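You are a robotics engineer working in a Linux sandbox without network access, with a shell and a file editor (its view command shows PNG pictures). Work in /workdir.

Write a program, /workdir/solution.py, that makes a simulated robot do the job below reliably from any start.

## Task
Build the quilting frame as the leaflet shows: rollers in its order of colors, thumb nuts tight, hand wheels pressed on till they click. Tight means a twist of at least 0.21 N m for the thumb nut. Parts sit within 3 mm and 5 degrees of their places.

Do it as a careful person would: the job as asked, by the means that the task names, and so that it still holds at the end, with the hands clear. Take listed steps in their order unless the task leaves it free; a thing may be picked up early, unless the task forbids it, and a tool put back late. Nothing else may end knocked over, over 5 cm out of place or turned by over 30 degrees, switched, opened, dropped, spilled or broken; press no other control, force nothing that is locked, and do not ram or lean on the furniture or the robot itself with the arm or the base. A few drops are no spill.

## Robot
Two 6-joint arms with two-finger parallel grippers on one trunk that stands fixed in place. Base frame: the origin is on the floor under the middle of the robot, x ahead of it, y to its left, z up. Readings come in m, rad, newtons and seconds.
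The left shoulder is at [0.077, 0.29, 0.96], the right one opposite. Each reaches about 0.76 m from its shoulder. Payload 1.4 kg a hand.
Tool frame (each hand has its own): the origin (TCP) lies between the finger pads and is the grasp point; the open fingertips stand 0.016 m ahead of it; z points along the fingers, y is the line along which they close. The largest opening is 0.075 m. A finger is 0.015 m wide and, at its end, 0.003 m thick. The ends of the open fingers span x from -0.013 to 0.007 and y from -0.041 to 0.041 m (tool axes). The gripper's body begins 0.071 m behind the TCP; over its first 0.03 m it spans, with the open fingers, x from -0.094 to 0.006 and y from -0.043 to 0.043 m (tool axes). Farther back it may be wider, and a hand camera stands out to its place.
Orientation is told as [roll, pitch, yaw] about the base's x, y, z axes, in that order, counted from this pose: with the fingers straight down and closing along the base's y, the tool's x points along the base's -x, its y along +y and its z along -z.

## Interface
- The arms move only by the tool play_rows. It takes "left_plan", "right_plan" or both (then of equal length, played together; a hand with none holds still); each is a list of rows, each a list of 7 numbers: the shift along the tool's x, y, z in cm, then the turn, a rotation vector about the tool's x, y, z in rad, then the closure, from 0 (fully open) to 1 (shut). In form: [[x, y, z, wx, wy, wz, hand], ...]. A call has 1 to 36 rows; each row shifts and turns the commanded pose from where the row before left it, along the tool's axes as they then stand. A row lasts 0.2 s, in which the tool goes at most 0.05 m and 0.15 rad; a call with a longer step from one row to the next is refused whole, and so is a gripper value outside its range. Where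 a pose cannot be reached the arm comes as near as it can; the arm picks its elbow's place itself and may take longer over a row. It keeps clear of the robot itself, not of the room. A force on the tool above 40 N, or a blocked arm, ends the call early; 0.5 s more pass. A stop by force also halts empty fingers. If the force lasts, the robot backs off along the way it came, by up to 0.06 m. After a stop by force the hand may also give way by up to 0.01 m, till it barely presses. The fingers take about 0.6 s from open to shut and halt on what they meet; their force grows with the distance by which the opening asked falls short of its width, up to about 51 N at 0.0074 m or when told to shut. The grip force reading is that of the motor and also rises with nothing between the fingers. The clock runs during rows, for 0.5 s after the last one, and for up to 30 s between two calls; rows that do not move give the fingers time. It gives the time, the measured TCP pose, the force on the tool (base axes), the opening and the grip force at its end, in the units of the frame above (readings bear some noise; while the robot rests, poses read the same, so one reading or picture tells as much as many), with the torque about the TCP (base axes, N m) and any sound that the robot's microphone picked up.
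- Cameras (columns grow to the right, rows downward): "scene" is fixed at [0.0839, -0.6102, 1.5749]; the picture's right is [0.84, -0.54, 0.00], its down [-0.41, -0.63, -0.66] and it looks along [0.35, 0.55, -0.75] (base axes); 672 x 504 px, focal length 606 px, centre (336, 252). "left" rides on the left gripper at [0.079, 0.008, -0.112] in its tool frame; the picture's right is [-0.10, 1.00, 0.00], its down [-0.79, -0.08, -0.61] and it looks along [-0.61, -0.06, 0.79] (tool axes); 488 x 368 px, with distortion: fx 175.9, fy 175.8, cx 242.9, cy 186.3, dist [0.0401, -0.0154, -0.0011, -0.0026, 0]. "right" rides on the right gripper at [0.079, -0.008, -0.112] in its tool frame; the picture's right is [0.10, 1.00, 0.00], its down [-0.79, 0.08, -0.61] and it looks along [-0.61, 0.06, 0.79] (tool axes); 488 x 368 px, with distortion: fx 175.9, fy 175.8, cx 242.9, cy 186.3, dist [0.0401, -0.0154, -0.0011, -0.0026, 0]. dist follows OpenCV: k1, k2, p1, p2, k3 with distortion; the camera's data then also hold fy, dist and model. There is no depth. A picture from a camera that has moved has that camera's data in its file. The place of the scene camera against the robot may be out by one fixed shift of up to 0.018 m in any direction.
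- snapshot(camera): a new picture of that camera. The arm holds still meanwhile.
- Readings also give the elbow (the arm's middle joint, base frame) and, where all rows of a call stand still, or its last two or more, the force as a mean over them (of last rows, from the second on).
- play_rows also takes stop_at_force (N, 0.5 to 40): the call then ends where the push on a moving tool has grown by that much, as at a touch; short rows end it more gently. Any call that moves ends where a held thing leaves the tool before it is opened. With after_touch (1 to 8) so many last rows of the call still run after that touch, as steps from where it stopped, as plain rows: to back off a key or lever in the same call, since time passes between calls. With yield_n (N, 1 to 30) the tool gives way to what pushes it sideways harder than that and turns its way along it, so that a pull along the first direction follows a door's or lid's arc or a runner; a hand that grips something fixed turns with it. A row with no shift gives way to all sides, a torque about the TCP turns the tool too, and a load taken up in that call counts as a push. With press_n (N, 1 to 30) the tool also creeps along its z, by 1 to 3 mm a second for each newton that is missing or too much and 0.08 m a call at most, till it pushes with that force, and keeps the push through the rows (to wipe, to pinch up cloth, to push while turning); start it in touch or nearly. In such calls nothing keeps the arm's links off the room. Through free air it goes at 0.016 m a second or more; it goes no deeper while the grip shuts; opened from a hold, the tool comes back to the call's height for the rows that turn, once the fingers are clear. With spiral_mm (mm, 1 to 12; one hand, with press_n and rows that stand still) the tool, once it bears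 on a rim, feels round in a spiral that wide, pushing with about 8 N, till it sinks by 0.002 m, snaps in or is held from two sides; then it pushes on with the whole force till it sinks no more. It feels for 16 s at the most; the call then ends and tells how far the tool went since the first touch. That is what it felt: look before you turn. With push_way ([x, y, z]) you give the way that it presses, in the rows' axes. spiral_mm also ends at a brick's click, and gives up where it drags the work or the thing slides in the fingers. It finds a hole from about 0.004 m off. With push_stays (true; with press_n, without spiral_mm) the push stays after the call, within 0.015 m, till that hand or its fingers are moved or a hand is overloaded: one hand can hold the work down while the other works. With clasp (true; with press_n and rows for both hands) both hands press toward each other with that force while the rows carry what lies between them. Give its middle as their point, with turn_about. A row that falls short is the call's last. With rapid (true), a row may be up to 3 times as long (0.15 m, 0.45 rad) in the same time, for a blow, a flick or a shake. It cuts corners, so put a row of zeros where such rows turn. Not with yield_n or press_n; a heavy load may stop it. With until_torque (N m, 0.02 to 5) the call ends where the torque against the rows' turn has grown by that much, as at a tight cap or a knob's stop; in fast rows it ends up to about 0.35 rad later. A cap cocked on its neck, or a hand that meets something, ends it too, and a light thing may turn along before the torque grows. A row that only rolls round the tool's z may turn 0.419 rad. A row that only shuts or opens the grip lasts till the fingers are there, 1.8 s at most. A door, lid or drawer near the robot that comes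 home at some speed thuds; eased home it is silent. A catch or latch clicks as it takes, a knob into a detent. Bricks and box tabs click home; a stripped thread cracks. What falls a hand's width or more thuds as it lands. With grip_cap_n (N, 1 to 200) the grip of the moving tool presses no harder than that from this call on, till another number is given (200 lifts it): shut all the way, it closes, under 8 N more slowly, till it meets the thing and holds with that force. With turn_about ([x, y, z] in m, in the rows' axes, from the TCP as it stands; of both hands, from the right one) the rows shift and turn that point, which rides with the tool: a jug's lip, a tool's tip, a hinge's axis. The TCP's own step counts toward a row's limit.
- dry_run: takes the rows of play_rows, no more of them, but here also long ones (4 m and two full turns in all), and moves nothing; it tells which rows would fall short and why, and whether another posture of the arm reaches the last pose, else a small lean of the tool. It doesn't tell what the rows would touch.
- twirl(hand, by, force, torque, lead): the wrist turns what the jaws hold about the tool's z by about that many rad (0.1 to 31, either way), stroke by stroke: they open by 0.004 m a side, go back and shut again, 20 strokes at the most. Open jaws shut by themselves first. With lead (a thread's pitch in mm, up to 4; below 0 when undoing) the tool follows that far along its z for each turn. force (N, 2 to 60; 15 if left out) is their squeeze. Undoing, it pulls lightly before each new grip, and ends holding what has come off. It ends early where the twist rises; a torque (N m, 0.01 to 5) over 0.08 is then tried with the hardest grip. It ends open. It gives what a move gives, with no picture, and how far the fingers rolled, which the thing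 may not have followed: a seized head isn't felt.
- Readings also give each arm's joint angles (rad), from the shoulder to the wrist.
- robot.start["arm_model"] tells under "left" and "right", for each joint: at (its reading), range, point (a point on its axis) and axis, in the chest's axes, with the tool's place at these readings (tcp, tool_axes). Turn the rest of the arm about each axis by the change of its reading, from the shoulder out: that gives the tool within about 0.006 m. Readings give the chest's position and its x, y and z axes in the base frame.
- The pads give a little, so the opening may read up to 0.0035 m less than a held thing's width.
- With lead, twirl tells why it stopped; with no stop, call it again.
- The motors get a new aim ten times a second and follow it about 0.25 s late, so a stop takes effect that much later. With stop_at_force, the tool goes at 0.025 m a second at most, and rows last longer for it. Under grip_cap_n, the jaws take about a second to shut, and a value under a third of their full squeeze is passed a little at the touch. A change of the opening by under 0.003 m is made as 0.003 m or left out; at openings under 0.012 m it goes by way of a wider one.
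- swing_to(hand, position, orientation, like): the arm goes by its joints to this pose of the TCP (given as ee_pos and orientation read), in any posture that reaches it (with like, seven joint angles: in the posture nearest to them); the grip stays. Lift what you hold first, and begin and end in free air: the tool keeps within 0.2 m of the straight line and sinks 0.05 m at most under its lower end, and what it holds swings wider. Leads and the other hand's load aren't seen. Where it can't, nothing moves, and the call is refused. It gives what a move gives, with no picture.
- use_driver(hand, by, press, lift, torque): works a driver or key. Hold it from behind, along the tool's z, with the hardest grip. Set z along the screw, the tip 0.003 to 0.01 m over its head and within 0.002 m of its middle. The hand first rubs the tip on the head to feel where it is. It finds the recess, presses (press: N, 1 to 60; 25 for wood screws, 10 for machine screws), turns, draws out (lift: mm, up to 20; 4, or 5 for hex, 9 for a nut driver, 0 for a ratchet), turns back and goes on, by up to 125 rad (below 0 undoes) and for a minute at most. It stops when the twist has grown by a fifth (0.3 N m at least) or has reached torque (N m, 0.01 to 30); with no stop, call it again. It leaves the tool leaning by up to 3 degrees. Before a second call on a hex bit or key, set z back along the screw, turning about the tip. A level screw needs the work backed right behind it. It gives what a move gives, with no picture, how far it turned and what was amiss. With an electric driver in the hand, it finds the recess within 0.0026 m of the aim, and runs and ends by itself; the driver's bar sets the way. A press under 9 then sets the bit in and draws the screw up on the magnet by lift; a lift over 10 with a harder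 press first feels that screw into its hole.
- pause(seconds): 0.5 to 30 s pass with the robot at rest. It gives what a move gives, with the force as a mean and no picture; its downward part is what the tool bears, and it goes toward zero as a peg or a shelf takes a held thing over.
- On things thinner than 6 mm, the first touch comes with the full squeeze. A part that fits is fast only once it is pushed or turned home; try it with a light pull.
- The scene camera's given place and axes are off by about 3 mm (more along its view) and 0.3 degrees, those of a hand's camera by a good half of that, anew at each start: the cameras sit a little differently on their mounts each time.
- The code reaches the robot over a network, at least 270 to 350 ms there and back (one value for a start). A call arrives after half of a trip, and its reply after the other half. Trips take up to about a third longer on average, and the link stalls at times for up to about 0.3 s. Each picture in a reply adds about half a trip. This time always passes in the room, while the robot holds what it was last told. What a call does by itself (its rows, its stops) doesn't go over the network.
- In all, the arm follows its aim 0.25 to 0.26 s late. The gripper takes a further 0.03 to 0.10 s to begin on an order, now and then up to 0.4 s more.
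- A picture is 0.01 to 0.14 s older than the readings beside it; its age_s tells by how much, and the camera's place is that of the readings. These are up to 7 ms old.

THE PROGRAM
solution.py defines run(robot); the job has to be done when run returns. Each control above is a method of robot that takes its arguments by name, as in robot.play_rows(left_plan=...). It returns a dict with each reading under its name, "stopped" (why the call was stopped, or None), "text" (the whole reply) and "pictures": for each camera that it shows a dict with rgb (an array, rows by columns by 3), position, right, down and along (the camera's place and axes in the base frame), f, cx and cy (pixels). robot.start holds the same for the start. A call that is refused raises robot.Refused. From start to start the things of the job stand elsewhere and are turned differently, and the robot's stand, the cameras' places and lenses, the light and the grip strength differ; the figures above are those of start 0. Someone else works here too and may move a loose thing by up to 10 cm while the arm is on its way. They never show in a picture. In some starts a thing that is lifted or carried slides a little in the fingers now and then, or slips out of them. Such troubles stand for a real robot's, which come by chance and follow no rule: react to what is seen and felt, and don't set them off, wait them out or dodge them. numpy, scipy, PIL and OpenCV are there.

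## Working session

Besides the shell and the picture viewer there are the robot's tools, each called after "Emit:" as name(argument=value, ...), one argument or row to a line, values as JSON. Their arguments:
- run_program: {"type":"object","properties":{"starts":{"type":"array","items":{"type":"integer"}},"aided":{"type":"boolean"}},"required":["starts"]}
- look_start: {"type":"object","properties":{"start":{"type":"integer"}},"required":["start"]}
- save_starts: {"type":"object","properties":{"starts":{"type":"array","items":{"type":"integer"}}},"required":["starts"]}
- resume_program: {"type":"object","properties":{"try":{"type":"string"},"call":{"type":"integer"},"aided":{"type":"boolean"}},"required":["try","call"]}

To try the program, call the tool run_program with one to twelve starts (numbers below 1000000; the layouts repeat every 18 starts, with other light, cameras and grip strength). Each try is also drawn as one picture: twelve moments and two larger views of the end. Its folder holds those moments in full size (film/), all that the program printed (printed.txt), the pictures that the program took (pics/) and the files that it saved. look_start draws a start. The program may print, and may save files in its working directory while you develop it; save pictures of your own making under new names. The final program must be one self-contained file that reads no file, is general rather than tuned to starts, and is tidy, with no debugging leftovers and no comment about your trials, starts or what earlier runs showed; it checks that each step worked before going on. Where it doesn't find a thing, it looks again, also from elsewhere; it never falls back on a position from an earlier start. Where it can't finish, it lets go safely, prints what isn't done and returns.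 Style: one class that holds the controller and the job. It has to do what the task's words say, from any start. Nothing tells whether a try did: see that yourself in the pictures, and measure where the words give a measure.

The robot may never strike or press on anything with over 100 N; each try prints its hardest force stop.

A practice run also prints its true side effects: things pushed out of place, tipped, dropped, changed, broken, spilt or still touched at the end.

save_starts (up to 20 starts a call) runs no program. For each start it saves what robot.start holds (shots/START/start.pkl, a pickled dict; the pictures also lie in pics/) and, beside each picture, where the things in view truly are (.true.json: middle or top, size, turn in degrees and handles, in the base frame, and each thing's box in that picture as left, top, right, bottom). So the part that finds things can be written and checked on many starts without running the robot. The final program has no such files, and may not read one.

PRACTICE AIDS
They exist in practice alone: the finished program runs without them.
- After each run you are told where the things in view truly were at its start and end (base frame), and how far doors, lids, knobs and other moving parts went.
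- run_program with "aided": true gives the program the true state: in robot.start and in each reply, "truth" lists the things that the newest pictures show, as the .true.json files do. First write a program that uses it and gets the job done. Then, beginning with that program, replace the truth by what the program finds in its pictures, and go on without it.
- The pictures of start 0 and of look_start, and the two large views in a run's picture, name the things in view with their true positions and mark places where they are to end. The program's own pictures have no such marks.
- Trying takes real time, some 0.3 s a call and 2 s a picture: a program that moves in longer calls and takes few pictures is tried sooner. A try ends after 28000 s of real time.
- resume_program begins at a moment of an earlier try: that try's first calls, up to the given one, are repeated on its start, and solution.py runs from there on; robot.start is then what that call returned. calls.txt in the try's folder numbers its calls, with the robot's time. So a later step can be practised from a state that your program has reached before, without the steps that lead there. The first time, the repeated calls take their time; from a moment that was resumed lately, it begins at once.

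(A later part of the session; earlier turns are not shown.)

```bash
cd /workdir; cat src/e_belief.py; cat src/f_motion.py
```

```text
# ---------------------------------------------------------------- the builder

SLACK = spread(0.7, 0.15)
WOBBLE = np.array([0.06, 0.12, 0.06, 0.06, 0.06, 0.06]) * DEG
RESTING = np.array([1, 1, 0.02, 0.02, 0.02, 1])


class Trouble(Exception):
    """A step did not work out."""


class NoWay(Trouble):
    """There is no free path to a pose."""


class Builder:
    def __init__(self, robot):
        self.robot = robot
        self.reply = robot.start
        self.rng = np.random.default_rng(0)
        self.cov = np.zeros((0, 0))
        self.nodes, self.things = [], []
        self.table = self.base = self.home = None
        self.stages, self.heard, self.halt = [], "", ""
        self.scene = self.add_node(make_view(robot.start["pictures"]["scene"]).T, None, spread(11, 0.3))
        self.arms = {name: self.add_arm(name) for name in ARMS}
        self.untaught = self.remember()

    # ------------------------------------------------------------ what is believed to be where

    def add_node(self, T, parent, sigma, **more):
        """A pose that the filter estimates, given in the frame of its parent."""
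        n = len(self.cov)
        self.cov = np.pad(self.cov, (0, 6))
        self.cov[n:, n:] = np.diag(sigma ** 2)
        self.nodes.append(Bag(T=T, parent=parent, at=slice(n, n + 6), arm=None))
        vars(self.nodes[-1]).update(more)
        return self.nodes[-1]

    def add_arm(self, name):
        """The chain from an arm's foot to its camera; the joints' node holds their offsets in place of a pose."""
        arm = Bag(name=name, foot=shift(*self.reply["chest position"]) @ SHOULDER[name], play=np.zeros(6), held=None)
        reading = self.reading(arm)
        arm.angles = arm.seen_at = posture(arm.foot, reading)
        arm.command, arm.bias, arm.trips, arm.opening, arm.closure = reading, np.zeros(6), 0, STROKE, 0.0
        arm.way_out, arm.grasp, arm.flops = None, None, []
        arm.mount = inv(reading) @ make_view(self.reply["pictures"][name]).T
        arm.root = self.add_node(arm.foot, None, spread((9, 5, 5), 0.8))
        arm.joints = self.add_node(np.zeros(6), arm.root, np.array([0.7, 1, 0.7, 2.6, 1.5, 1.2]) * DEG, arm=arm)
        arm.tool = self.add_node(np.eye(4), arm.joints, SLACK)
        arm.lens = self.add_node(arm.mount, arm.tool, spread((1.6, 1.3, 2), 0.2))
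        return arm

    def add_thing(self, kind, T, sigma):
        self.things.append(self.add_node(T, None, sigma, kind=kind, lost=True, seat=None, hunch=None))
        return self.things[-1]

    def all_of(self, *kinds):
        return [thing for thing in self.things if thing.kind in kinds]

    def present(self):
        """The things whose places are known."""
        return [thing for thing in self.things if not (thing.lost or thing.parent is self.base and self.base.lost)]

    def reading(self, arm):
        R = Rotation.from_euler("xyz", self.reply[arm.name + "_orientation"]).as_matrix()
        return frame(R, self.reply[arm.name + "_ee_pos"]) @ DOWN

    def bend(self, arm, angles):
        """What the joints truly stand at, less what they read."""
        return arm.joints.T + arm.play + droop(arm.foot, angles)

    def chain(self, node):
        """A node's pose in the world, and the twist that each entry of the filter's state gives it."""
        if node is None:
            return np.eye(4), np.zeros((6, len(self.cov)))
        above, effect = self.chain(node.parent)
        if node.arm:
            *joints, T = links(above, node.arm.angles + self.bend(node.arm, node.arm.angles))
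            axes = np.array([F[:3, k] for F, k in zip(joints, JOINT_AXES)])
            effect[:, node.at] = np.c_[np.cross([F[:3, 3] for F in joints], axes), axes].T
        else:
            T, R = above @ node.T, above[:3, :3]
            effect[:, node.at] = np.block([[R, np.cross(T[:3, 3], R.T).T], [0 * R, R]])
        return T, effect

    def pose(self, node):
        if node is None:
            return np.eye(4)
        if node.arm:
            return links(self.pose(node.parent), node.arm.angles + self.bend(node.arm, node.arm.angles))[-1]
        return self.pose(node.parent) @ node.T

    def loosen(self, node, sigma):
        """Adds doubt to a pose, along its parent's axes."""
        self.cov[node.at, node.at] += np.diag(sigma ** 2)

    def attach(self, node, parent, sigma, T=None):
        """Hands a thing to a new parent, where it is or at the world pose T, and forgets how well that was known."""
        node.T = inv(self.pose(parent)) @ (self.pose(node) if T is None else T)
        node.parent = parent
        self.cov[node.at] = self.cov[:, node.at] = 0
        self.loosen(node, sigma)

    def correct(self, before, change):
        for node, T in zip(self.nodes, before):
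            node.T = T + change[node.at] if node.arm else nudge(T, change[node.at])

    def remember(self):
        return [node.T for node in self.nodes], self.cov.copy()

    def restore(self, poses, cov):
        self.correct(poses, np.zeros(len(cov)))
        self.cov = cov

    def forget_slack(self, view):
        """An arm's local error fades as it moves away from where the last picture measured it, and its gears shift."""
        arm = view.arm
        if arm is None:
            return
        kept = np.exp(-norm(arm.angles - arm.seen_at) / 0.5)
        arm.tool.T = nudge(np.eye(4), kept * gap(arm.tool.T, np.eye(4)))
        self.cov[arm.tool.at] *= kept
        self.cov[:, arm.tool.at] *= kept
        self.loosen(arm.tool, SLACK * np.sqrt(1.3 - kept ** 2))
        _, effect = self.chain(arm.tool)
        shifts = np.linalg.solve(effect[:, arm.tool.at], effect[:, arm.joints.at]) * WOBBLE * (kept < 0.999)
        self.cov[arm.tool.at, arm.tool.at] += shifts @ shifts.T
        arm.seen_at = arm.angles

    def screens(self, camera):
        """The shelf and the robot, which only hide things from a camera."""
        bodies = [(self.table.T, self.table.fence[:1])] if self.table else []
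        for arm in self.arms.values():
            T = self.pose(arm.tool)
            bodies += [(T, PALM)] + [(T @ shift(0, side * arm.opening / 2, 0), FINGERS[side]) for side in FINGERS]
            if camera is not arm.lens:
                joints = links(arm.root.T, arm.angles + arm.joints.T)
                bodies += [(T, LENS)] + [(joints[i], solids) for i, solids in LIMBS.items()]
        return bodies

    def bodies_in(self, view, things):
        """All that a picture may show, these things first."""
        view.T = self.pose(view.camera)
        others = [thing for thing in self.things if not thing.lost and not any(thing is t for t in things)]
        bodies = [(self.pose(thing), SHAPES[thing.kind]) for thing in things + others]
        return bodies + self.screens(view.camera) + [(self.table.T, self.table.backdrop)]

    def edges_in(self, view, things):
        return visible_edges(view, self.bodies_in(view, things), len(things))

    def painted(self, view, thing):
        """The share of the pixels where a thing should be that show its paint, not that behind it; a half if few tell."""
        bodies = self.bodies_in(view, [thing])
        corners = project(view, apply(bodies[0][0], SKINS[thing.kind]))
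        low, high = np.clip([corners.min(0) - 10, corners.max(0) + 10], 0, view.size - 1).astype(int)
        columns, rows = np.mgrid[low[0]:high[0] + 1, low[1]:high[1] + 1].reshape(2, -1)
        ways, tones = rays(view, np.c_[columns, rows]), view.tone[rows, columns]
        (_, body, paint, _), (_, _, behind, _) = (cast(view.T[:3, 3], ways, bodies[first:]) for first in (0, 1))
        own, other = ((tones - TONES[paints]) * (0.5, 1, 1) for paints in (paint, behind))
        tint = np.median(np.vstack([other[(body != 0) & np.isfinite(other[:, 0])], np.zeros(3)]), 0)
        telling = (body == 0) & (norm(own - other) > 0.2)
        return (np.sum(norm(own - tint)[telling] < norm(other - tint)[telling]) + 10) / (telling.sum() + 20)

    def linearize(self, view, things, edges):
        """Places the edges; returns the twist against the camera that the state gives each thing."""
        view.T, moved = self.chain(view.camera)
        poses, effects = zip(*map(self.chain, things))
        place_edges(view, edges, np.array(poses))
        return np.vstack([effect - moved for effect in effects])

    def fit(self, view, things, least):
        """Lays the things' outlines on the picture and, if they match well enough, takes the result in."""
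        before, change = [node.T for node in self.nodes], np.zeros(len(self.cov))
        edges = self.edges_in(view, things)
        for thing in things:
            thing.shown = thing.match = thing.ends = 0
        for scale in (1, 0.3, 0, 0, 0):
            if edges.weight.sum() < 4:
                self.correct(before, 0 * change)
                return False
            effect = self.linearize(view, things, edges)
            lever = np.zeros((len(edges.owner), len(things), 6))
            lever[np.arange(len(lever)), edges.owner] = edges.lever
            lever = lever.reshape(len(lever), -1)
            link = self.cov @ effect.T
            prior = effect @ link
            if scale:
                sizes, modes = np.linalg.eig(prior @ (lever.T * edges.weight) @ lever / edges.weight.sum())
                order = [i for i in np.argsort(-sizes.real)[:7] if sizes[i].real * scale ** 2 > 0.25]
                if not order or sizes[order[0]].real * scale ** 2 < 0.8:
                    continue
                pull = (lever.T * edges.weight) @ lever @ modes[:, order].real
                moves = scale * link @ pull / np.sqrt(np.sum(pull * (prior @ pull), 0))
                change = change + moves @ search(view, edges, lever @ effect @ moves, self.rng)
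                self.correct(before, change)
                edges = self.edges_in(view, things)
                continue
            offset, trust = locate(view, edges, 2)
            aim, rest = offset + lever @ effect @ change, offset
            for width in (1, 0.5, 0.4):
                weight = edges.weight * trust / (1 + (rest / width) ** 2) ** 2 / 0.6 ** 2
                info = (lever.T * weight) @ lever
                gain = link @ np.linalg.inv(np.eye(len(info)) + info @ prior)
                change = gain @ (lever.T * weight) @ aim
                rest = aim - lever @ effect @ change
            self.correct(before, change)
        good = edges.weight * np.minimum(2 * trust, 1) / (1 + (rest / 0.8) ** 4)
        for i, thing in enumerate(things):
            thing.shown = edges.weight[edges.owner == i].sum()
            thing.match = good[edges.owner == i].sum() / max(thing.shown, 1e-9)
            ends = (edges.owner == i) & (np.abs(edges.local[:, 0]) > 0.107)
            thing.ends = np.sum(good[ends] - 0.5 * edges.weight[ends])
        getattr(view, 'edges', []).append((edges, rest))  # DEV
        if good.sum() < least * edges.weight.sum():
            self.correct(before, 0 * change)
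            return False
        self.cov = self.cov - gain @ info @ link.T
        self.cov = (self.cov + self.cov.T) / 2
        return True

    def doubt(self, thing):
        """How far off, roughly, the ends of a thing may be against its parent."""
        return np.sqrt(np.diag(self.cov)[thing.at] @ np.repeat([1, SIZES[thing.kind] ** 2], 3))

    def absorb(self, view, least):
        """Fits the well-known things together, which settles the camera, and then each doubtful one."""
        view.edges = []  # DEV
        things = sorted(self.present(), key=lambda thing: -SIZES[thing.kind])
        sure = [thing for thing in things if self.doubt(thing) < 3 * MM]
        for thing in sure:
            self.loosen(thing, spread(0.06, 0.02) * RESTING)
        doubtful = [thing for thing in things if not any(thing is t for t in sure)]
        if sure:
            self.fit(view, sure, least)
        for thing in doubtful:
            self.fit(view, [thing], 0.45)
        view.T = self.pose(view.camera)


    # ------------------------------------------------------------ moving the arms

    def set_angles(self, arm, reading):
        angles = posture(arm.foot, reading)
        arm.play = np.clip(arm.play - (angles - arm.angles), -BACKLASH, BACKLASH)
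        arm.angles = angles

    def note(self, reply):
        """Takes in the readings of a reply; after a stop or a pose out of reach, the command is near the reading."""
        self.reply, self.heard = reply, self.heard + str(reply.get("heard", ""))
        self.halt = reply["stopped"] or next((key for key in reply if "hand out of reach" in key), "")
        for arm in self.arms.values():
            reading = self.reading(arm)
            self.set_angles(arm, reading)
            arm.opening = reply[arm.name + "_opening"]
            if self.halt:
                arm.command, arm.trips = reading, 0

    def angles_for(self, arm, T, straightest=-np.pi):
        """What the joints must read for the tool to truly stand at these poses."""
        true = posture(arm.root.T, T @ inv(arm.tool.T), straightest)
        return true - self.bend(arm, true)

    def play(self, courses, pace=0.04, still=0, **options):
        """Runs arms together through equally many postures; a course is (arm, postures) or has closures too."""
        ways = [[arm.command, *links(arm.foot, np.asarray(postures))[-1]] for arm, postures, *_ in courses]
        limits = (pace, (0.42 if options.get("rapid") else 0.14) * min(1, pace / 0.02))
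        sizes = [[norm(gap(B, A).reshape(2, 3)) / limits for A, B in zip(way, way[1:])] for way in ways]
        counts = np.ceil(np.max(sizes, (0, 2))).clip(1).astype(int)
        plans = {}
        for (arm, postures, *closures), way in zip(courses, ways):
            closures = closures[0] if closures else [arm.closure] * len(postures)
            poses = np.concatenate([[way[0]]] + [between(A, B, n) for A, B, n in zip(way, way[1:], counts)])
            steps = inv(poses[:-1]) @ poses[1:]
            turns = Rotation.from_matrix(steps[:, :3, :3]).as_rotvec()
            rows = np.c_[100 * steps[:, :3, 3], turns, np.repeat(closures, counts)].tolist()
            arm.command, arm.closure = way[-1], float(closures[-1])
            plans[arm.name + "_plan"] = rows + [[0.0] * 6 + [arm.closure]] * still
        for first in range(0, counts.sum() + still, 36):
            self.note(self.robot.play_rows(**{key: rows[first:first + 36] for key, rows in plans.items()}, **options))
            if self.halt:
                return False
        return True

    def steer(self, arm, T, learning=0.1):
        """One slow step to the pose, commanded ahead by what the joints' friction holds back.

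        The sticky wrist joints are left alone where they are nearly right; the others make up for them.
        Of what the step misses, the share called learning is added to later commands.
        """
        start, point = arm.angles, self.reading(arm)[:3, 3]
        need = self.angles_for(arm, T) - start
        moves = np.array([levers(arm.foot, start, point, way) for way in np.eye(3)])
        idle = need[3:] * (np.abs(need[3:]) < 0.006)
        need += np.r_[np.linalg.solve(moves[:, :3], moves[:, 3:] @ idle), -idle]
        share = np.clip(np.abs(need) / 0.004, 0, 1)
        lead = np.clip(posture(arm.foot, arm.command) - start - arm.bias, -FRICTION, FRICTION)
        lead += share * (np.sign(need) * FRICTION - lead)
        if not self.play([(arm, [start + need + lead + arm.bias])], pace=0.002, still=2):
            raise Trouble(f"the {arm.name} hand did not get through: {self.halt}")
        arm.bias = np.clip(arm.bias + learning * share * (start + need - arm.angles), -0.02, 0.02)

    def straight(self, moves, pace):
        """The courses that take each arm's tool along a straight line to its pose."""
        count = int(max(norm(gap(T, self.pose(arm.tool))[:3]) for arm, T in moves) / pace) + 1
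        ways = [(arm, self.angles_for(arm, between(self.pose(arm.tool), T, count), -1.03)) for arm, T in moves]
        return [(arm, (way + arm.bias).clip(*limits(arm))) for arm, way in ways]

    def glide(self, arm, T, pace=0.02):
        self.run_free(self.straight([(arm, T)], pace), 1.2 * pace)

    def strain(self, arm, point, force, torque=0):
        """How far the joints must be commanded ahead for the hand to exert a force at a point, and a torque."""
        return levers(arm.root.T, arm.angles + self.bend(arm, arm.angles), point, force, torque) / STIFFNESS

    def relax(self, arms):
        """Takes the strain off the arms: they are told to be where they are."""
        self.play([(arm, [arm.angles]) for arm in arms], pace=0.012, still=1)

    def set_jaws(self, openings, **options):
        """Opens or shuts each hand to its width and waits for the fingers."""
        self.play([(arm, [posture(arm.foot, arm.command)], [np.clip(1 - width / STROKE, 0, 1)])
                   for arm, width in openings], still=2, **options)

    def obstacles(self, without=(), arms=()):
        """All that a hand could meet; the frame counts at its last known place even while it is sought."""
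        skipped = [*without, *(arm.held for arm in self.arms.values())]
        known = [t for t in self.things if not t.lost or t is self.base and self.stages]
        bodies = [(self.pose(t), SHAPES[t.kind]) for t in known if not any(t is s for s in skipped)]
        bodies += [(self.table.T, self.table.fence), (np.eye(4), TRUNK)]
        for arm in arms:
            joints = links(arm.root.T, arm.angles + arm.joints.T)
            bodies += [(joints[-1], PALM + LENS)] + [(joints[i], solids) for i, solids in LIMBS.items()]
        return bodies

    def other(self, arm):
        return self.arms[ARMS[arm.name == ARMS[0]]]

    def load(self, arm):
        """The surface of what the arm holds, in the tool's frame."""
        if arm.held is None:
            return np.zeros((0, 4))
        points = apply(arm.held.T, SKINS[arm.held.kind])
        return np.c_[points, np.full(len(points), 0.008)]

    def route(self, arm, T, opening):
        """Postures from here to the pose: the plain swing of the joints, or the first detour that is free."""
        start, end = arm.angles + self.bend(arm, arm.angles), posture(arm.root.T, T @ inv(arm.tool.T))
        plain = links(arm.root.T, np.linspace(start, end, 12))[-1]
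        length = norm(np.diff(plain[:, :3, 3], axis=0)).sum() + 0.2 * np.abs(end - start).max()
        count = int(length / 0.03) + 2
        plain = links(arm.root.T, np.linspace(start, end, count))[-1]
        inward = unit((arm.root.T[:3, 3] - plain[:, :3, 3]) * (1, 1, 0))
        ease = np.sin(np.linspace(0, np.pi, count))[:, None] ** 0.7
        bodies, load, best = self.obstacles(arms=[self.other(arm)]), self.load(arm), (-9, None)
        low, high = limits(arm) + arm.joints.T + [[0.02], [-0.02]]
        for level, drawn, aside in DETOURS:
            middle = plain.copy()
            middle[:, 2, 3] = np.maximum(middle[:, 2, 3], TABLE + level)
            middle[:, :3, 3] += ease * (drawn * inward + aside * np.cross(inward, UP))
            rise, sink = (int(abs(middle[i, 2, 3] - plain[i, 2, 3]) / 0.03) + 1 for i in (0, -1))
            way = np.concatenate([[plain[0]], between(plain[0], middle[0], rise), middle[1:],
                                  between(middle[-1], plain[-1], sink)])
            way = posture(arm.root.T, way, min(start[2], end[2], -0.85)).clip(low, high)
            way = way[np.r_[True, norm(np.diff(way, axis=0)) > 1e-4]]
            fine = (np.repeat(way, 2, 0)[1:] + np.repeat(way, 2, 0)[:-1]) / 2
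            free = room(arm.root.T, fine, opening, bodies, load, extra=0.008)
            gone = np.r_[0, norm(np.diff(links(arm.root.T, fine)[-1][:, :3, 3], axis=0)).cumsum()] / 0.2
            wanted = np.minimum(np.minimum(free[0] + gone, free[-1] + gone[-1] - gone) - 0.05, 1)
            merit = min(1, 1 + np.min((free - wanted) / wanted.clip(0.3)))
            best = max(best, (merit - 0.3 * (level + drawn + abs(aside)), way), key=lambda option: option[0])
            if merit == 1:
                break
        if best[0] < 0.3:
            raise NoWay(f"the {arm.name} arm finds no free way")
        return best[1] - self.bend(arm, best[1])

    def run_free(self, courses, pace):
        """Runs courses through free air; where the arms then come to rest tells what they are commanded to."""
        rests = []
        for arm, postures, *_ in courses:
            rests.append(arm.angles)
            for angles in postures:
                rests[-1] = np.clip(rests[-1], angles - FRICTION, angles + FRICTION)
        if not self.play(courses, pace, still=3):
            raise Trouble(f"an arm did not get through: {self.halt}")
        for (arm, *_), rest in zip(courses, rests):
            arm.trips, arm.bias = arm.trips + 1, np.zeros(6)
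            drift = gap(self.reading(arm), links(arm.foot, rest)[-1])
            arm.command = nudge(arm.command, drift * (1 if norm(drift[:3]) > 0.008 else max(1 / arm.trips, 0.2)))

    def travel(self, arm, T, opening=None):
        """Goes through free space to the pose, the fingers meanwhile taking the opening."""
        closure = arm.closure if opening is None else np.clip(1 - opening / STROKE, 0, 1)
        way = self.route(arm, T, max(arm.opening, opening or 0))
        arm.way_out = 0.05 * UP
        self.run_free([(arm, way, [arm.closure] * (len(way) // 2) + [closure] * (len(way) - len(way) // 2))], 0.045)
        arm.way_out = None

    def withdraw(self, arms):
        """Draws the hands straight back out of the work, the way they came."""
        moves = [(arm, shift(*arm.way_out) @ self.pose(arm.tool)) for arm in arms if arm.way_out is not None]
        for _ in range(2):
            if any(norm(gap(T, self.pose(arm.tool))[:3]) > 0.009 for arm, T in moves):
                self.run_free(self.straight(moves, 0.015), 0.018)
        for arm in arms:
            arm.way_out = None

    def parking(self, arm):
        """The pose in which a hand is out of the way, in front of its shoulder."""
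        return pointing((*arm.foot[:2, 3] + 0.22 * self.table.T[:2, X], TABLE + 0.24), heading(self.table.T), 15 * DEG)

    def park(self, arm):
        if norm(gap(self.parking(arm), self.pose(arm.tool))[:3]) > 0.03:
            self.travel(arm, self.parking(arm))

    def snap(self, arm=None):
        """A picture from an arm's camera or the fixed one, with the robot's state when it was taken."""
        name = arm.name if arm else "scene"
        view = make_view(self.robot.snapshot(camera=name)["pictures"][name])
        if arm:
            self.set_angles(arm, view.T @ inv(arm.mount))
        view.arm, view.camera = arm, arm.lens if arm else self.scene
        view.state = [(a.angles, a.play, a.opening) for a in self.arms.values()]
        view.T, view.shares = self.pose(view.camera), None
        return view

    @contextmanager
    def as_in(self, view):
        """For a while, the arms count as standing where they stood when the picture was taken."""
        def swap(states):
            before = [(arm.angles, arm.play, arm.opening) for arm in self.arms.values()]
            for arm, state in zip(self.arms.values(), states):
                arm.angles, arm.play, arm.opening = state
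            return before

        now = swap(view.state)
        try:
            yield
        finally:
            swap(now)

    def study(self, view, least=0.35):
        with self.as_in(view):
            self.forget_slack(view)
            self.absorb(view, least)
        return view

    def look(self, arm=None):
        return self.study(self.snap(arm))
```

```bash
cd /workdir; cat runs/035_start130/printed.txt | cut -c1-200 | head -30; grep -n "CHECKPOINT\|PRINT" runs/035_start130/log.txt | cut -c1-160 | tail -32; cat dev/f.sh dev/lg.sh
```

```text
The washer catches on its way in.
The washer catches on its way in.
The washer catches on its way in.
Mishap: the left hand did not get through: stopped in row 3 (left hand): the force on the tool passed its limit at 41 N (the readings are from after the stop); the commanded pose is now the measured o
Mishap: an arm did not get through: stopped in row 3 (left hand): the force on the tool passed its limit at 47 N (the readings are from after the stop); the commanded pose is now the measured one.
Mishap: an arm did not get through: stopped in row 3 (left hand): the force on the tool passed its limit at 40 N (the readings are from after the stop); the commanded pose is now the measured one.
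Mishap: an arm did not get through: stopped in row 3 (left hand): the force on the tool passed its limit at 40 N (the readings are from after the stop); the commanded pose is now the measured one.
Mishap: an arm did not get through: stopped in row 3 (left hand): the force on the tool passed its limit at 42 N (the readings are from after the stop); the commanded pose is now the measured one.
Mishap: an arm did not get through: stopped in row 3 (left hand): the force on the tool passed its limit at 57 N (the readings are from after the stop); the commanded pose is now the measured one.
Mishap: an arm did not get through: stopped in row 2 (left hand): the force on the tool passed its limit at 44 N (the readings are from after the stop); the commanded pose is now the measured one.
Giving up: an arm did not get through: stopped in row 2 (left hand): the force on the tool passed its limit at 44 N (the readings are from after the stop); the commanded pose is now the measured one.
Giving up: an arm did not get through: stopped in row 4 (left hand): the force on the tool passed its limit at 40 N (the readings are from after the stop); the commanded pose is now the measured one.
Not done: nut, nut, nut, nut, wheel, wheel, wheel.
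36:[16 t=38 w=248] CHECKPOINT survey
79:[52 t=147 w=366] CHECKPOINT k1
122:[87 t=220 w=457] CHECKPOINT k2
179:[143 t=350 w=623] CHECKPOINT k3
218:[174 t=416 w=702] CHECKPOINT k4
257:[205 t=480 w=778] CHECKPOINT k5
324:[274 t=642 w=1002] CHECKPOINT k6
376:[320 t=731 w=1107] CHECKPOINT k7
409:[349 t=793 w=1197] CHECKPOINT k8
434:PRINT The washer catches on its way in.
456:[386 t=864 w=1323] CHECKPOINT k9
484:PRINT The washer catches on its way in.
499:PRINT The washer catches on its way in.
524:[440 t=961 w=1515] CHECKPOINT k10
556:[466 t=1012 w=1600] CHECKPOINT k11
558:[466 t=1012 w=1601] CHECKPOINT drag466
764:PRINT Mishap: the left hand did not get through: stopped in row 3 (left hand): the force on the tool passed its limit at 41 N (the readings are from after t
766:PRINT Mishap: an arm did not get through: stopped in row 3 (left hand): the force on the tool passed its limit at 47 N (the readings are from after the stop
768:PRINT Mishap: an arm did not get through: stopped in row 3 (left hand): the force on the tool passed its limit at 40 N (the readings are from after the stop
770:PRINT Mishap: an arm did not get through: stopped in row 3 (left hand): the force on the tool passed its limit at 40 N (the readings are from after the stop
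772:PRINT Mishap: an arm did not get through: stopped in row 3 (left hand): the force on the tool passed its limit at 42 N (the readings are from after the stop
774:PRINT Mishap: an arm did not get through: stopped in row 3 (left hand): the force on the tool passed its limit at 57 N (the readings are from after the stop
776:PRINT Mishap: an arm did not get through: stopped in row 2 (left hand): the force on the tool passed its limit at 44 N (the readings are from after the stop
777:PRINT Giving up: an arm did not get through: stopped in row 2 (left hand): the force on the tool passed its limit at 44 N (the readings are from after the s
779:PRINT Giving up: an arm did not get through: stopped in row 4 (left hand): the force on the tool passed its limit at 40 N (the readings are from after the s
780:PRINT Not done: nut, nut, nut, nut, wheel, wheel, wheel.
#!/bin/bash
# f.sh RUN pattern after [nth] [width]: compact log from the nth match of pattern on
n=$(grep -nE "$2" /workdir/runs/$1/log.txt | sed -n ${4:-1}p | cut -d: -f1); b=${6:-0}
sed -n "$((n-b)),$((n+$3))p" /workdir/runs/$1/log.txt | sed -E 's/ jump \[[^]]*\].*(held moved)/ \1/; s/ t=[0-9]+ w=[0-9]+//; s/ +/ /g' | cut -c1-${5:-150}
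#!/bin/bash
# lg.sh RUN [from] [count]: compact log
sed -E 's/ jump \[[^]]*\].*(held moved)/ \1/; s/ t=[0-9]+ w=[0-9]+//; s/ +/ /g' /workdir/runs/$1/log.txt | grep -v 'jump' | awk -v a=${2:-0} '{n=$1; gsub(/[^0-9]/,"",n); if ($1=="!!") n=$2; if (n=="" || n+0>=a) print}' | cut -c1-${4:-210} | head -${3:-100}
```

```bash
cd /workdir; cat src/h_handling.py
```

```text
    # ------------------------------------------------------------ choosing grasps

    def judge(self, arm, tools, rise, opening=0, bodies=None):
        """The merit, up to 1, of tool poses that are reached from the rise.

        Poses like one that has failed count less, and a level push should spare the wrist.
        """
        angles, above = (self.angles_for(arm, poses) for poses in (tools, shift(*rise) @ tools))
        headroom = (apply(tools, HAND_CORNERS)[..., Z].min(-1) - TABLE) / 0.007
        offsets = apply(tools, [(0, 0, 0), HAND])[..., :2] - self.parking(self.other(arm))[:2, 3]
        apart = (norm(offsets) - (0.135, 0.15)).min(-1) / 0.05
        merit = np.min([comfort(arm, angles), comfort(arm, above), headroom, apart], 0).clip(max=1)
        good = merit > 0.15
        if bodies and good.any():
            free = room(arm.root.T, posture(arm.root.T, tools[good]), np.broadcast_to(opening, good.shape)[good], bodies)
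            merit[good] = np.minimum(merit[good], free / 0.7)
        for T in arm.flops:
            alike = np.sum(tools[..., :3, :3] * T[:3, :3], (-1, -2)) > 1 + 2 * np.cos(18 * DEG)
            merit[good & alike & (norm(tools[..., :3, 3] - T[:3, 3]) < 0.02)] *= 0.6
        strain = levers(arm.root.T, angles, tools[..., :3, 3], unit(np.array(rise)) * (1, 1, 0))[..., 3:]
        askew = tools[..., :3, Y] @ unit(np.array(rise))
        return merit - 0.02 * (angles[..., 4] ** 2 + angles[..., 5] ** 2) - 4 * np.abs(strain).max(-1) - 0.2 * askew ** 2

    def rate(self, arm, kind, T, rise=HOVER * UP, spare=GRASP_GAP, bodies=None, tables=GRASPS):
        """The merit of each grasp on each twin of a thing at this pose; under a washer, the fingers must miss its rib."""
        table = tables[kind]
        tools = T @ TWINS[kind] @ table.pose[:, None]
        merit = self.judge(arm, tools, rise, jaws_for(table, spare)[:, None], bodies and bodies + [(T, SHAPES[kind])])
        if bodies and kind == "washer" and T[2, 3] < TABLE + 2 * RIB_TOP:
            merit = np.minimum(merit, self.judge(arm, tools, rise, table.width[:, None], bodies))
        return merit

    def plan_carry(self, kind, start, goal, rise, bodies, arms, free=False, tables=GRASPS):
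        """The arm and grasp that best take a thing from one pose to another, where there may be nothing in the way."""
        plans = []
        for arm in arms:
            taking = self.rate(arm, kind, start, bodies=bodies, tables=tables)
            if taking.max() > 0.15:
                giving = self.rate(arm, kind, goal, rise, RELEASE_GAP, None if free else bodies, tables)
                merit = np.minimum(taking.max(1), giving.max(1))
                i = np.argmax(merit - tables[kind].cost + 0.2 * (taking.max(1) + giving.max(1)) - (merit < 0.15))
                plans.append(Bag(arm=arm, merit=merit[i], grasp=tables[kind][i],
                                 start=TWINS[kind][taking[i].argmax()], goal=TWINS[kind][giving[i].argmax()]))
        return max(plans, key=lambda plan: plan.merit - 100 * plan.grasp.sink, default=Bag(merit=-1))

    def vacancies(self, kind, without=None):
        """The places in the holder of washers or rollers where none is known to lie; a roller fits either way round."""
        family = COLORS if kind in COLORS else (kind,)
        name, _, places = HOLDERS.get("white" if kind in COLORS else kind, (None, None, ()))
        taken = [self.pose(thing)[:3, 3] for k in family for thing in self.loose(k) if thing is not without]
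        places = [holder.T @ T @ turn(Z, yaw) for holder in self.all_of(name) if not holder.lost
                  for T in places for yaw in (0, np.pi)[:1 + (kind in COLORS)]]
        return [T for T in places if all(norm(T[:3, 3] - point) > 0.035 for point in taken)]

    def free_places(self, thing, drops):
        """Pairs of poses, clear of all else, in which the thing could be let go and come to rest, and a toll for each."""
        kind, bodies, places = thing.kind, self.obstacles([thing]), []
        lifted = [(shift(0, 0, 0.03) @ T, solids) for T, solids in bodies]
        for rolls in [(0, 0)] + drops:
            drop, rest = (resting(SHAPES[kind], roll) for roll in rolls)
            yaws = [0] if kind in ROUND and not rolls[0] else np.arange(0, 360, 45) * DEG
            for x, y, yaw in itertools.product((0.045, 0.09, 0.14, 0.2), np.arange(-0.36, 0.37, 0.06), yaws):
                T = self.table.T @ shift(self.table.near + x, y, 0) @ turn(Z, yaw)
                points = apply(T @ rest, SKINS[kind][::3])
                on_table = apply(inv(self.table.T), points)[:, 0].min() > self.table.near + 0.015
                if on_table and clearance(points + 0.03 * UP, lifted).min() > 0.022:
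                    places.append((T @ drop, T @ rest, 0.1 * (rolls[0] != rolls[1] or kind in ("washer", *COLORS))))
        places += [(T, T, 0) for T in self.vacancies(kind, thing)]
        places.append((thing.origin, thing.origin, 0 if self.could_rest(kind, thing.origin, [thing]) else 9))
        return map(np.array, zip(*places))

    def plan_stopover(self, thing, goal, rise):
        """The first move of the best way to the goal over the table: for a new grasp, the other hand or to set it upright.

        The places are first rated as if nothing stood near them, and in full only as they come to look best.
        """
        kind, bodies, start = thing.kind, self.obstacles([thing]), self.pose(thing)
        fallen = kind in DROPS and start[2, 2] < 0.9
        tables = ALL_GRASPS if fallen else GRASPS
        drops, rests, tolls = self.free_places(thing, DROPS[kind] if fallen else [])

        def merits(T, *more, bodies=None):
            return np.array([self.rate(arm, kind, T, *more, bodies=bodies, tables=tables).max(1) - 0.5 * tables[kind].cost
                             for arm in self.arms.values()], np.float32)

        def shared(a, b):
            return np.minimum(a, b).max((-1, -2))

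        leaving, arriving = merits(start, bodies=bodies), merits(goal, rise, RELEASE_GAP, bodies=bodies)
        arriving[:, len(GRASPS[kind]):] = -1
        giving, taking = np.array([merits(T) for T in drops]), np.array([merits(T) for T in rests])
        hops, checked = np.array([shared(row, giving) for row in taking]), set()
        while True:
            first, value, choices = shared(leaving, giving) - tolls, shared(taking, arriving), []
            for _ in range(3):
                onward = 0.8 * np.minimum(hops - tolls, value)
                choices.append(np.where(onward.max(1) > value, onward.argmax(1), np.arange(len(value))))
                value = np.maximum(value, onward.max(1))
            merit = np.minimum(first, value)
            way = [np.argmax(merit + 0.1 * (first + value) - 0.1 * norm((rests - start)[:, :3, 3]) - (merit < 0.1))]
            for choice in choices[::-1]:
                way.append(choice[way[-1]])
            if checked.issuperset(way) or merit[way[0]] < 0.1:
                plan = self.plan_carry(kind, start, drops[way[0]], HOVER * UP, bodies, self.arms.values(), tables=tables)
                return Bag(thing=thing, plan=plan, drop=drops[way[0]], rest=rests[way[0]], merit=min(merit[way[0]], plan.merit))
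            for i in set(way) - checked:
                giving[i], taking[i] = merits(drops[i], HOVER * UP, RELEASE_GAP, bodies=bodies), merits(rests[i], bodies=bodies)
                hops[i], hops[:, i] = shared(taking[i], giving), shared(taking, giving[i])
                checked.add(i)

    # ------------------------------------------------------------ taking and setting down

    @staticmethod
    @contextmanager
    def trying(arm, tool):
        """Notes the tool's pose among the arm's failed ones if a mishap comes of going there."""
        arm.flops.append(tool)
        yield
        arm.flops.pop()

    def sight(self, arm, thing):
        """Makes sure that the thing still lies where the hand is about to take it."""
        before = self.pose(thing)
        self.loosen(thing, spread(2.5, 1.5) * RESTING * (thing.seat is None))
        self.look(arm)
        if thing.shown > 5 and thing.match < 0.3 and thing.seat is None:
            thing.lost = True
            raise Trouble(f"the {thing.kind} is no longer in its place")
        if norm(gap(self.pose(thing), before)[:3]) > 0.008 and thing.seat is None:
            raise Trouble(f"the {thing.kind} has moved")

    def reach_for(self, thing, plan, hover=HOVER):
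        """Brings the open fingers round the thing as planned."""
        arm, way = plan.arm, along_pads(self.pose(thing) @ plan.start @ plan.grasp.pose, UP)

        def target(height):
            return shift(*way * height / way[Z]) @ self.pose(thing) @ plan.start @ plan.grasp.pose

        arm.grasp = plan.grasp
        self.travel(arm, target(hover), jaws_for(plan.grasp, GRASP_GAP))
        self.sight(arm, thing)
        top = apply(self.pose(thing), SKINS[thing.kind])[:, 2].max()
        above = max(top + 0.004 - apply(target(0), FINGER_SKINS[1][:, :3])[:, 2].min(), 0.006)
        arm.way_out = hover * way
        self.glide(arm, target(above + 0.008))
        self.steer(arm, target(above))
        self.sight(arm, thing)
        for height in (0.5 * above, -plan.grasp.sink):
            self.steer(arm, target(height))
        if gap(self.pose(arm.tool), target(0))[Z] > 0.006:
            raise Trouble(f"the fingers do not get down beside the {thing.kind}")

    @staticmethod
    def grips(arm):
        return abs(arm.opening - arm.grasp.width + 0.0015) < 0.003

    def take(self, thing, plan):
        """Grips the thing as planned and lifts it, off the studs or its journal if it is on the frame."""
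        arm = plan.arm
        self.park(self.other(arm))
        with self.trying(arm, self.pose(thing) @ plan.start @ plan.grasp.pose):
            self.reach_for(thing, plan)
            self.set_jaws([(arm, 0)])
            if not self.grips(arm):
                thing.lost = True
                raise Trouble(f"the fingers shut to {arm.opening:.4f} m on the {thing.kind}")
        if thing.parent is None:
            thing.origin = thing.T
        arm.way_out = max(HOVER, (STUD_TOP + 0.02 - thing.T[2, 3]) * (thing.parent is self.base)) * UP
        if thing.kind == "wheel" and self.seat_near(thing, 0.02):
            arm.way_out = self.pose(self.base)[:3, :3] @ RIGHT * 0.04
        held = inv(self.pose(arm.tool)) @ self.pose(thing) @ plan.start
        self.attach(thing, arm.tool, spread((0.8, 0.2, 0.8), 1), self.pose(arm.tool) @ self.squared(held, plan.grasp.pose))
        arm.held, thing.seat = thing, None
        self.withdraw([arm])
        self.look_at_held(arm)

    @staticmethod
    def squared(held, grasp):
        """A thing's pose in the tool's frame once the pads have left it only its offset along them from the grasp."""
        offset = held @ grasp
        return shift(*offset[:3, 3] * (1, 0, 1)) @ turn(Y, np.arctan2(offset[0, 2], offset[2, 2])) @ inv(grasp)

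    def look_at_held(self, arm, slide=1, far=False):
        """Looks at what the hand holds, allowing that it has slid along the pads: a little, or even far if that fits better."""
        thing = arm.held
        if not self.grips(arm):
            raise Trouble(f"the {thing.kind} has slipped from the fingers")
        views = [self.snap(arm)] + ([self.snap()] if far and thing.kind not in ROUND else [])
        most = min(5, 0.25 * SIZES[thing.kind] / MM)
        near, wide = slide * spread((1, 0.05, 1), (0.1, 1.5, 0.1)), spread((most, 0.3, most), (0.3, 6, 0.3))
        (poses, cov), trials = self.remember(), []
        for sigma, order in [(near, views)] + [(wide, views), (wide, views[::-1])] * far:
            self.restore(poses, cov.copy())
            self.loosen(thing, sigma)
            merit = 0
            for view in order:
                self.study(view)
                merit += (thing.match - 0.5) * thing.shown + (sigma is near) * (2 + 0.04 * thing.shown)
            trials.append((merit, self.remember()))
        self.restore(*max(trials, key=lambda trial: trial[0])[1])
        if far: self.say("HELD", thing.kind, [(round(m, 1), (gap(st[0][self.nodes.index(thing) if 0 else [n is thing for n in self.nodes].index(True)], poses[[n is thing for n in self.nodes].index(True)]) * U).round(1)) for m, st in trials])  # DEV
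        return self.study(views[0]) if far else views[0]

    def tool_for(self, arm, T):
        """The tool's pose that brings what it holds to T."""
        return T @ inv(arm.held.T)

    def release(self, arm, parent=None, T=None):
        thing = arm.held
        self.attach(thing, parent, spread(1.5, 1.5) * RESTING, T)
        arm.held, arm.way_out = None, 0.05 * along_pads(self.pose(arm.tool), arm.way_out)
        self.set_jaws([(arm, jaws_for(arm.grasp, RELEASE_GAP))])
        self.withdraw([arm])

    def set_down(self, arm, drop, rest):
        """Lets what the hand holds go on the table in the one pose, and sees it come to rest in the other."""
        thing = arm.held
        self.travel(arm, shift(0, 0, 0.03) @ self.tool_for(arm, drop))
        self.look_at_held(arm, far=True)
        arm.way_out = HOVER * UP
        for height in (0.012, 0.004, -0.001):
            self.steer(arm, shift(0, 0, height) @ self.tool_for(arm, drop))
        self.release(arm, None, shift(*gap(self.pose(thing), drop)[:2], 0) @ rest)
        for holder in self.all_of("strip", "cradle"):
            self.loosen(holder, ROUGH[holder.kind] * RESTING * (norm(gap(holder.T, rest)[:3]) < SIZES[holder.kind]))
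        self.sight(arm, thing)

    # ------------------------------------------------------------ parts that no hand can take

    def handiness(self, thing, T):
        """How well the better hand could take the thing at this pose."""
        bodies, cost = self.obstacles([thing]), ALL_GRASPS[thing.kind].cost
        return max(np.max(self.rate(arm, thing.kind, T, bodies=bodies, tables=ALL_GRASPS).max(1) - 0.5 * cost)
                   for arm in self.arms.values())

    def plan_drag(self, thing):
        """The best way to draw a thing toward an arm, with the shut fingers hooked over its far edge or else on its top."""
        T, bodies, plans = self.pose(thing), self.obstacles([thing]), []
        points = apply(T, SKINS[thing.kind])
        top = np.r_[(points.min(0) + points.max(0))[:2] / 2, points[:, 2].max()]
        lifted = [(shift(0, 0, 0.03) @ B, solids) for B, solids in bodies]
        least = min(0.005, clearance(points + 0.03 * UP, lifted).min() - MM)
        for arm, veer, length in itertools.product(self.arms.values(), (0, -15, 15, -35, 35), (0.02, 0.04, 0.08, 0.13)):
            facing = shift(*top) @ turn(Z, np.arctan2(*(top - arm.foot[:3, 3])[1::-1]) + veer * DEG)
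            move = -length * facing[:3, X]
            path = np.vstack([points + part * move for part in np.linspace(0.1, 1, 9)])
            ahead, aside, _ = apply(inv(self.table.T), [top, top + move]).T
            inside = ahead[1] > self.table.near + 0.04 and abs(aside[1]) < max(0.4, abs(aside[0]))
            if not inside or clearance(path + 0.03 * UP, lifted).min() < least:
                continue
            ahead, aside, _ = apply(inv(facing), points).T
            for beyond in (0.007, 0.002, -0.004):
                tools = facing @ shift(ahead[np.abs(aside) < 0.008].max() + beyond, 0, 0) @ HOOKS
                merit = np.minimum(*(self.judge(arm, shift(*way) @ tools, LOW_HOVER * UP, 0, bodies) for way in (0 * move, move)))
                best = np.argmax(merit.clip(max=0.5) - 0.5 * tools[:, 2, 2])
                if merit[best] > 0.2:
                    gain = min(self.handiness(thing, shift(*move) @ T), 0.8) + 0.1 * merit[best] + 10 * beyond - length
                    plans.append(Bag(arm=arm, tool=shift(*-T[:3, 3]) @ tools[best], way=unit(move), merit=gain,
                                     stroke=0.019 + beyond))
                    break
        return max(plans, key=lambda plan: plan.merit, default=Bag(merit=-1))

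    def pull(self, thing, plan):
        """Draws the thing by one stroke, which is too short for the fingers to slide over it and tip it."""
        def hook(height):
            return shift(*self.pose(thing)[:3, 3] + height * UP) @ plan.tool

        arm = plan.arm
        self.park(self.other(arm))
        self.travel(arm, hook(LOW_HOVER), 0)
        arm.seen_at = arm.angles
        self.loosen(arm.tool, 6 * SLACK)
        self.sight(arm, thing)
        arm.way_out = LOW_HOVER * UP
        self.glide(arm, hook(0.018))
        for height in (0.01, 0.003, -0.002):
            self.steer(arm, hook(height))
        course, touch = between(hook(-0.002), shift(*plan.stroke * plan.way) @ hook(-0.002), 6), self.pose(arm.tool)
        ahead = arm.bias + self.strain(arm, self.pose(thing)[:3, 3], -2 * UP)
        self.play([(arm, self.angles_for(arm, course) + ahead)], pace=0.004, still=2)
        moved = 0.7 * gap(self.pose(arm.tool), touch)[:3] @ plan.way
        self.attach(thing, None, ROUGH[thing.kind] * RESTING, shift(*moved * plan.way) @ self.pose(thing))
        self.relax([arm])
        arm.way_out = LOW_HOVER * UP - 0.005 * plan.way
        self.withdraw([arm])
        self.look(arm)

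    def drag(self, thing):
        """Draws a thing that lies on the bare table to where it is handier, if there is such a place; tells whether it did."""
        for strokes in range(12):
            plan, raised = self.plan_drag(thing), apply(self.pose(thing), SKINS[thing.kind])[:, 2].min() > TABLE + 0.006
            if raised or plan.merit < max(self.handiness(thing, self.pose(thing)), 0.1) + 0.2:
                break
            self.pull(thing, plan)
        return strokes > 0
```

```bash
cd /workdir; sed -n '556,780p' runs/035_start130/log.txt | sed -E 's/ jump \[[^]]*\].*(held moved)/ \1/; s/ t=[0-9]+ w=[0-9]+//; s/ +/ /g' | cut -c1-200 | (head -14; echo ...; tail -62)
```

```text
[466] CHECKPOINT k11
[466] DRAG nut [ 0.778 -0.423 0.74 ]
[466] CHECKPOINT drag466
[466] truth nut belief-true [263.8 -5.8 0.1] yaw 0.0 [0.514, -0.417, 0.748] -3.0 0 [0.74, 0.757]
[466] PULL [ 0.778 -0.423 0.74 ] right stroke 0.015 tilt 70
[469] look 469 right jump [-0.356 2.11 0.132 0.062 -0.058 0.019] nu7/42
[471] steer r err [-0.3 -0.3 0.1 0.2 -0. -0.2] F [-9.6, 2.0, 3.9] z 35.5
[472] steer r err [ 0.3 -0.5 0.9 0.2 -0.2 -0.2] F [-10.0, 2.9, 4.3] z 29.3
[473] steer r err [ 0.7 0.2 1.6 0.1 -0.3 -0.1] F [-9.2, 2.1, 4.4] z 25.0
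[477] look 477 right jump [-0.221 -0.231 -1.075 0.009 0.084 -0.02 ] nu7/44
[477] PULLED [ 0.768 -0.421 0.74 ] 0.65
[477] PULL [ 0.768 -0.421 0.74 ] right stroke 0.026 tilt 70
[480] look 480 right jump [ 0.627 -0.617 -0.51 -0.02 -0.029 0.005] nu5/41
[482] steer r err [ 0. 0.7 1.4 -0.1 0.1 0.3] F [-7.3, 0.6, 3.6] z 36.8
...
[643] jaws [('l', 0, 0.0266, 58.5)]
[644] stroke turned 2.07 left 1.73 False [0.14, 0.0, 0.11] drag [-5. -5. 0.] moved [-20.74 5.114 -17.693]
[645] jaws [('l', 0.0586, 0.0587, 0.0)]
[647] look 647 left jump [ 0.052 0.006 -0.153 -0.018 -0.021 0.03 ] bl8/126 ch4/62 ra6/87 cr5/5 wh6/34 st9/111 wh8/43 wh8/23 nu6/35 wa2/13
[648] steer l err [ 0.5 -0.2 2.8 -0.1 -0.1 0.4] F [-8.2, 5.2, 0.2] z 113.5
[648] truth base belief-true [-1.8 -4.4 0.1] yaw -5.0 [0.507, 0.038, 0.792] -95.0 0 [0.74, 0.845]
[649] jaws [('l', 0, 0.0259, 58.5)]
[650] stroke turned 2.06 left 1.40 False [-0.17, 0.28, 0.1] drag [-5. -5. 0.] moved [-25.093 3.788 -19.102]
[651] jaws [('l', 0.0586, 0.0583, 0.3)]
[653] look 653 left jump [ 0.213 -0.034 0.164 0.05 0.005 0.01 ] bl9/124 ch4/66 ra6/88 cr6/5 wh6/32 st9/109 wh8/43 wh8/23 nu6/35 wa1/14
[654] steer l err [ 1.2 -0. 0.5 -0.3 -0.3 0. ] F [2.1, -1.2, 1.5] z 110.9
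[654] truth base belief-true [-3. -4.6 0.2] yaw -5.1 [0.508, 0.04, 0.792] -95.0 0 [0.74, 0.845]
[655] jaws [('l', 0, 0.0259, 58.3)]
[656] stroke turned 2.07 left 1.07 False [0.02, 0.06, 0.1] drag [-5. -5. 0.] moved [-22.48 5.032 -16.093]
[657] jaws [('l', 0.0586, 0.0587, 0.1)]
[659] look 659 left jump [ 0.099 -0.069 -0.25 -0.028 -0.1 0.02 ] bl8/131 ch4/69 ra4/88 wh6/36 st9/109 wh8/32 wh9/24 nu5/37 wa2/15
[660] steer l err [-0.3 1.7 -1.5 -0. 0. 0.1] F [7.3, -3.0, -2.0] z 108.6
[660] truth base belief-true [-2.6 -4.7 0.2] yaw -5.2 [0.508, 0.042, 0.792] -95.0 0 [0.74, 0.845]
[661] jaws [('l', 0, 0.0263, 58.4)]
[662] stroke turned 2.08 left 0.74 False [0.06, 0.08, 0.1] drag [-5. -5. 0.] moved [-25.048 4.856 -19.304]
[663] jaws [('l', 0.0586, 0.0583, 0.7)]
[665] look 665 left jump [ 0.002 0.122 0.381 -0.014 0.075 -0.01 ] bl8/124 ch3/72 ra5/85 wh6/33 st9/107 wh8/40 wh9/25 nu4/35 wa2/14
[666] steer l err [-0.1 0.5 -0.8 -0. -0.1 -0. ] F [-1.4, 2.9, 1.1] z 109.0
[666] truth base belief-true [-2.9 -4. 0.2] yaw -5.2 [0.509, 0.044, 0.792] -95.0 0 [0.74, 0.845]
[667] jaws [('l', 0, 0.0256, 58.2)]
[668] stroke turned 2.07 left 0.41 False [-0.14, 0.25, 0.07] drag [-5. -5. 0.] moved [-24.652 3.589 -17.912]
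[669] jaws [('l', 0.0586, 0.0583, 0.1)]
[671] look 671 left jump [ 0.13 0.519 -1.072 0.133 0.106 -0.022] bl8/134 ch3/71 ra3/89 wh6/38 st9/109 wh8/29 wh7/21 nu2/32 wa2/12
[672] steer l err [-0.1 -1.4 -0.8 0.2 -0.1 -0.3] F [-8.5, 4.8, 0.7] z 108.8
[672] truth base belief-true [-1.1 -2.5 0.2] yaw -5.7 [0.508, 0.046, 0.793] -95.0 0 [0.74, 0.847]
[673] jaws [('l', 0, 0.0266, 57.5)]
[674] stroke turned 2.07 left 0.08 False [-0.06, 0.3, 0.05] drag [-5. -5. 0.] moved [-30.388 5.555 -17.168]
[675] jaws [('l', 0.0586, 0.0587, 0.0)]
[677] look 677 left jump [0. 0. 0. 0. 0. 0.] bl0/123 ch0/73 ra1/84 wh0/28 st9/100 wh8/26 wh6/20 nu1/31 wa2/11
[677] look 677 left jump [ 0.167 -1.193 1.493 -0.382 -0.06 -0.085] bl9/116 ch3/67 ra5/101 cr0/10 wh7/47 st9/101 wh7/43 wh9/24 nu5/25 wa3/12
[678] steer l err [-0.9 1.1 -1. 0.2 -0.1 0.4] F [-8.8, 5.9, 0.4] z 108.2
[678] truth base belief-true [ 0.5 -2.6 0.2] yaw -10.6 [0.521, 0.037, 0.792] -100.0 0 [0.74, 0.845]
[679] jaws [('l', 0, 0.0259, 58.3)]
[680] stroke turned 2.05 left -0.24 False [0.24, 0.59, 0.12] drag [-5. -5. 0.] moved [-38.844 12.465 -3.275]
[681] jaws [('l', 0.0586, 0.0587, 0.3)]
[683] look 683 left jump [0. 0. 0. 0. 0. 0.] bl1/111 ch1/64 ra0/82 wh0/47 st0/97 wh0/6 wh0/12 nu1/20 wa0/13
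[683] look 683 left jump [0. 0. 0. 0. 0. 0.] bl2/100 ch1/36 ra0/66 wh0/30 st0/97 wh0/13 wh0/17 nu1/22 wa0/15
[684] look 684 scene jump [ 0.004 -0.013 0.02 0. 0.001 0.001] ba8/89 or10/56 bl10/42 ch3/38 ra5/35 cr1/108 wh7/39 st8/79 wh8/13 wh8/14 wh6/10 nu9/18 nu8/19 nu9/19 wa6/17 wa9/14
[684] FRAME DOUBT 145.29097502958598
 !! 685 play_rows stopped in row 3 (left hand): the force on the tool passed its limit at 41 N (the readings are from after the stop); the commanded pose is now the measured one {}
PRINT Mishap: the left hand did not get through: stopped in row 3 (left hand): the force on the tool passed its limit at 41 N (the readings are from after the stop); the commanded pose is now the meas
 !! 686 play_rows stopped in row 3 (left hand): the force on the tool passed its limit at 47 N (the readings are from after the stop); the commanded pose is now the measured one {}
PRINT Mishap: an arm did not get through: stopped in row 3 (left hand): the force on the tool passed its limit at 47 N (the readings are from after the stop); the commanded pose is now the measured on
 !! 687 play_rows stopped in row 3 (left hand): the force on the tool passed its limit at 40 N (the readings are from after the stop); the commanded pose is now the measured one {}
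PRINT Mishap: an arm did not get through: stopped in row 3 (left hand): the force on the tool passed its limit at 40 N (the readings are from after the stop); the commanded pose is now the measured on
 !! 688 play_rows stopped in row 3 (left hand): the force on the tool passed its limit at 40 N (the readings are from after the stop); the commanded pose is now the measured one {}
PRINT Mishap: an arm did not get through: stopped in row 3 (left hand): the force on the tool passed its limit at 40 N (the readings are from after the stop); the commanded pose is now the measured on
 !! 689 play_rows stopped in row 3 (left hand): the force on the tool passed its limit at 42 N (the readings are from after the stop); the commanded pose is now the measured one {}
PRINT Mishap: an arm did not get through: stopped in row 3 (left hand): the force on the tool passed its limit at 42 N (the readings are from after the stop); the commanded pose is now the measured on
 !! 690 play_rows stopped in row 3 (left hand): the force on the tool passed its limit at 57 N (the readings are from after the stop); the commanded pose is now the measured one {}
PRINT Mishap: an arm did not get through: stopped in row 3 (left hand): the force on the tool passed its limit at 57 N (the readings are from after the stop); the commanded pose is now the measured on
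 !! 691 play_rows stopped in row 2 (left hand): the force on the tool passed its limit at 44 N (the readings are from after the stop); the commanded pose is now the measured one {}
PRINT Mishap: an arm did not get through: stopped in row 2 (left hand): the force on the tool passed its limit at 44 N (the readings are from after the stop); the commanded pose is now the measured on
PRINT Giving up: an arm did not get through: stopped in row 2 (left hand): the force on the tool passed its limit at 44 N (the readings are from after the stop); the commanded pose is now the measured
 !! 692 play_rows stopped in row 4 (left hand): the force on the tool passed its limit at 40 N (the readings are from after the stop); the commanded pose is now the measured one {}
PRINT Giving up: an arm did not get through: stopped in row 4 (left hand): the force on the tool passed its limit at 40 N (the readings are from after the stop); the commanded pose is now the measured
PRINT Not done: nut, nut, nut, nut, wheel, wheel, wheel.
```

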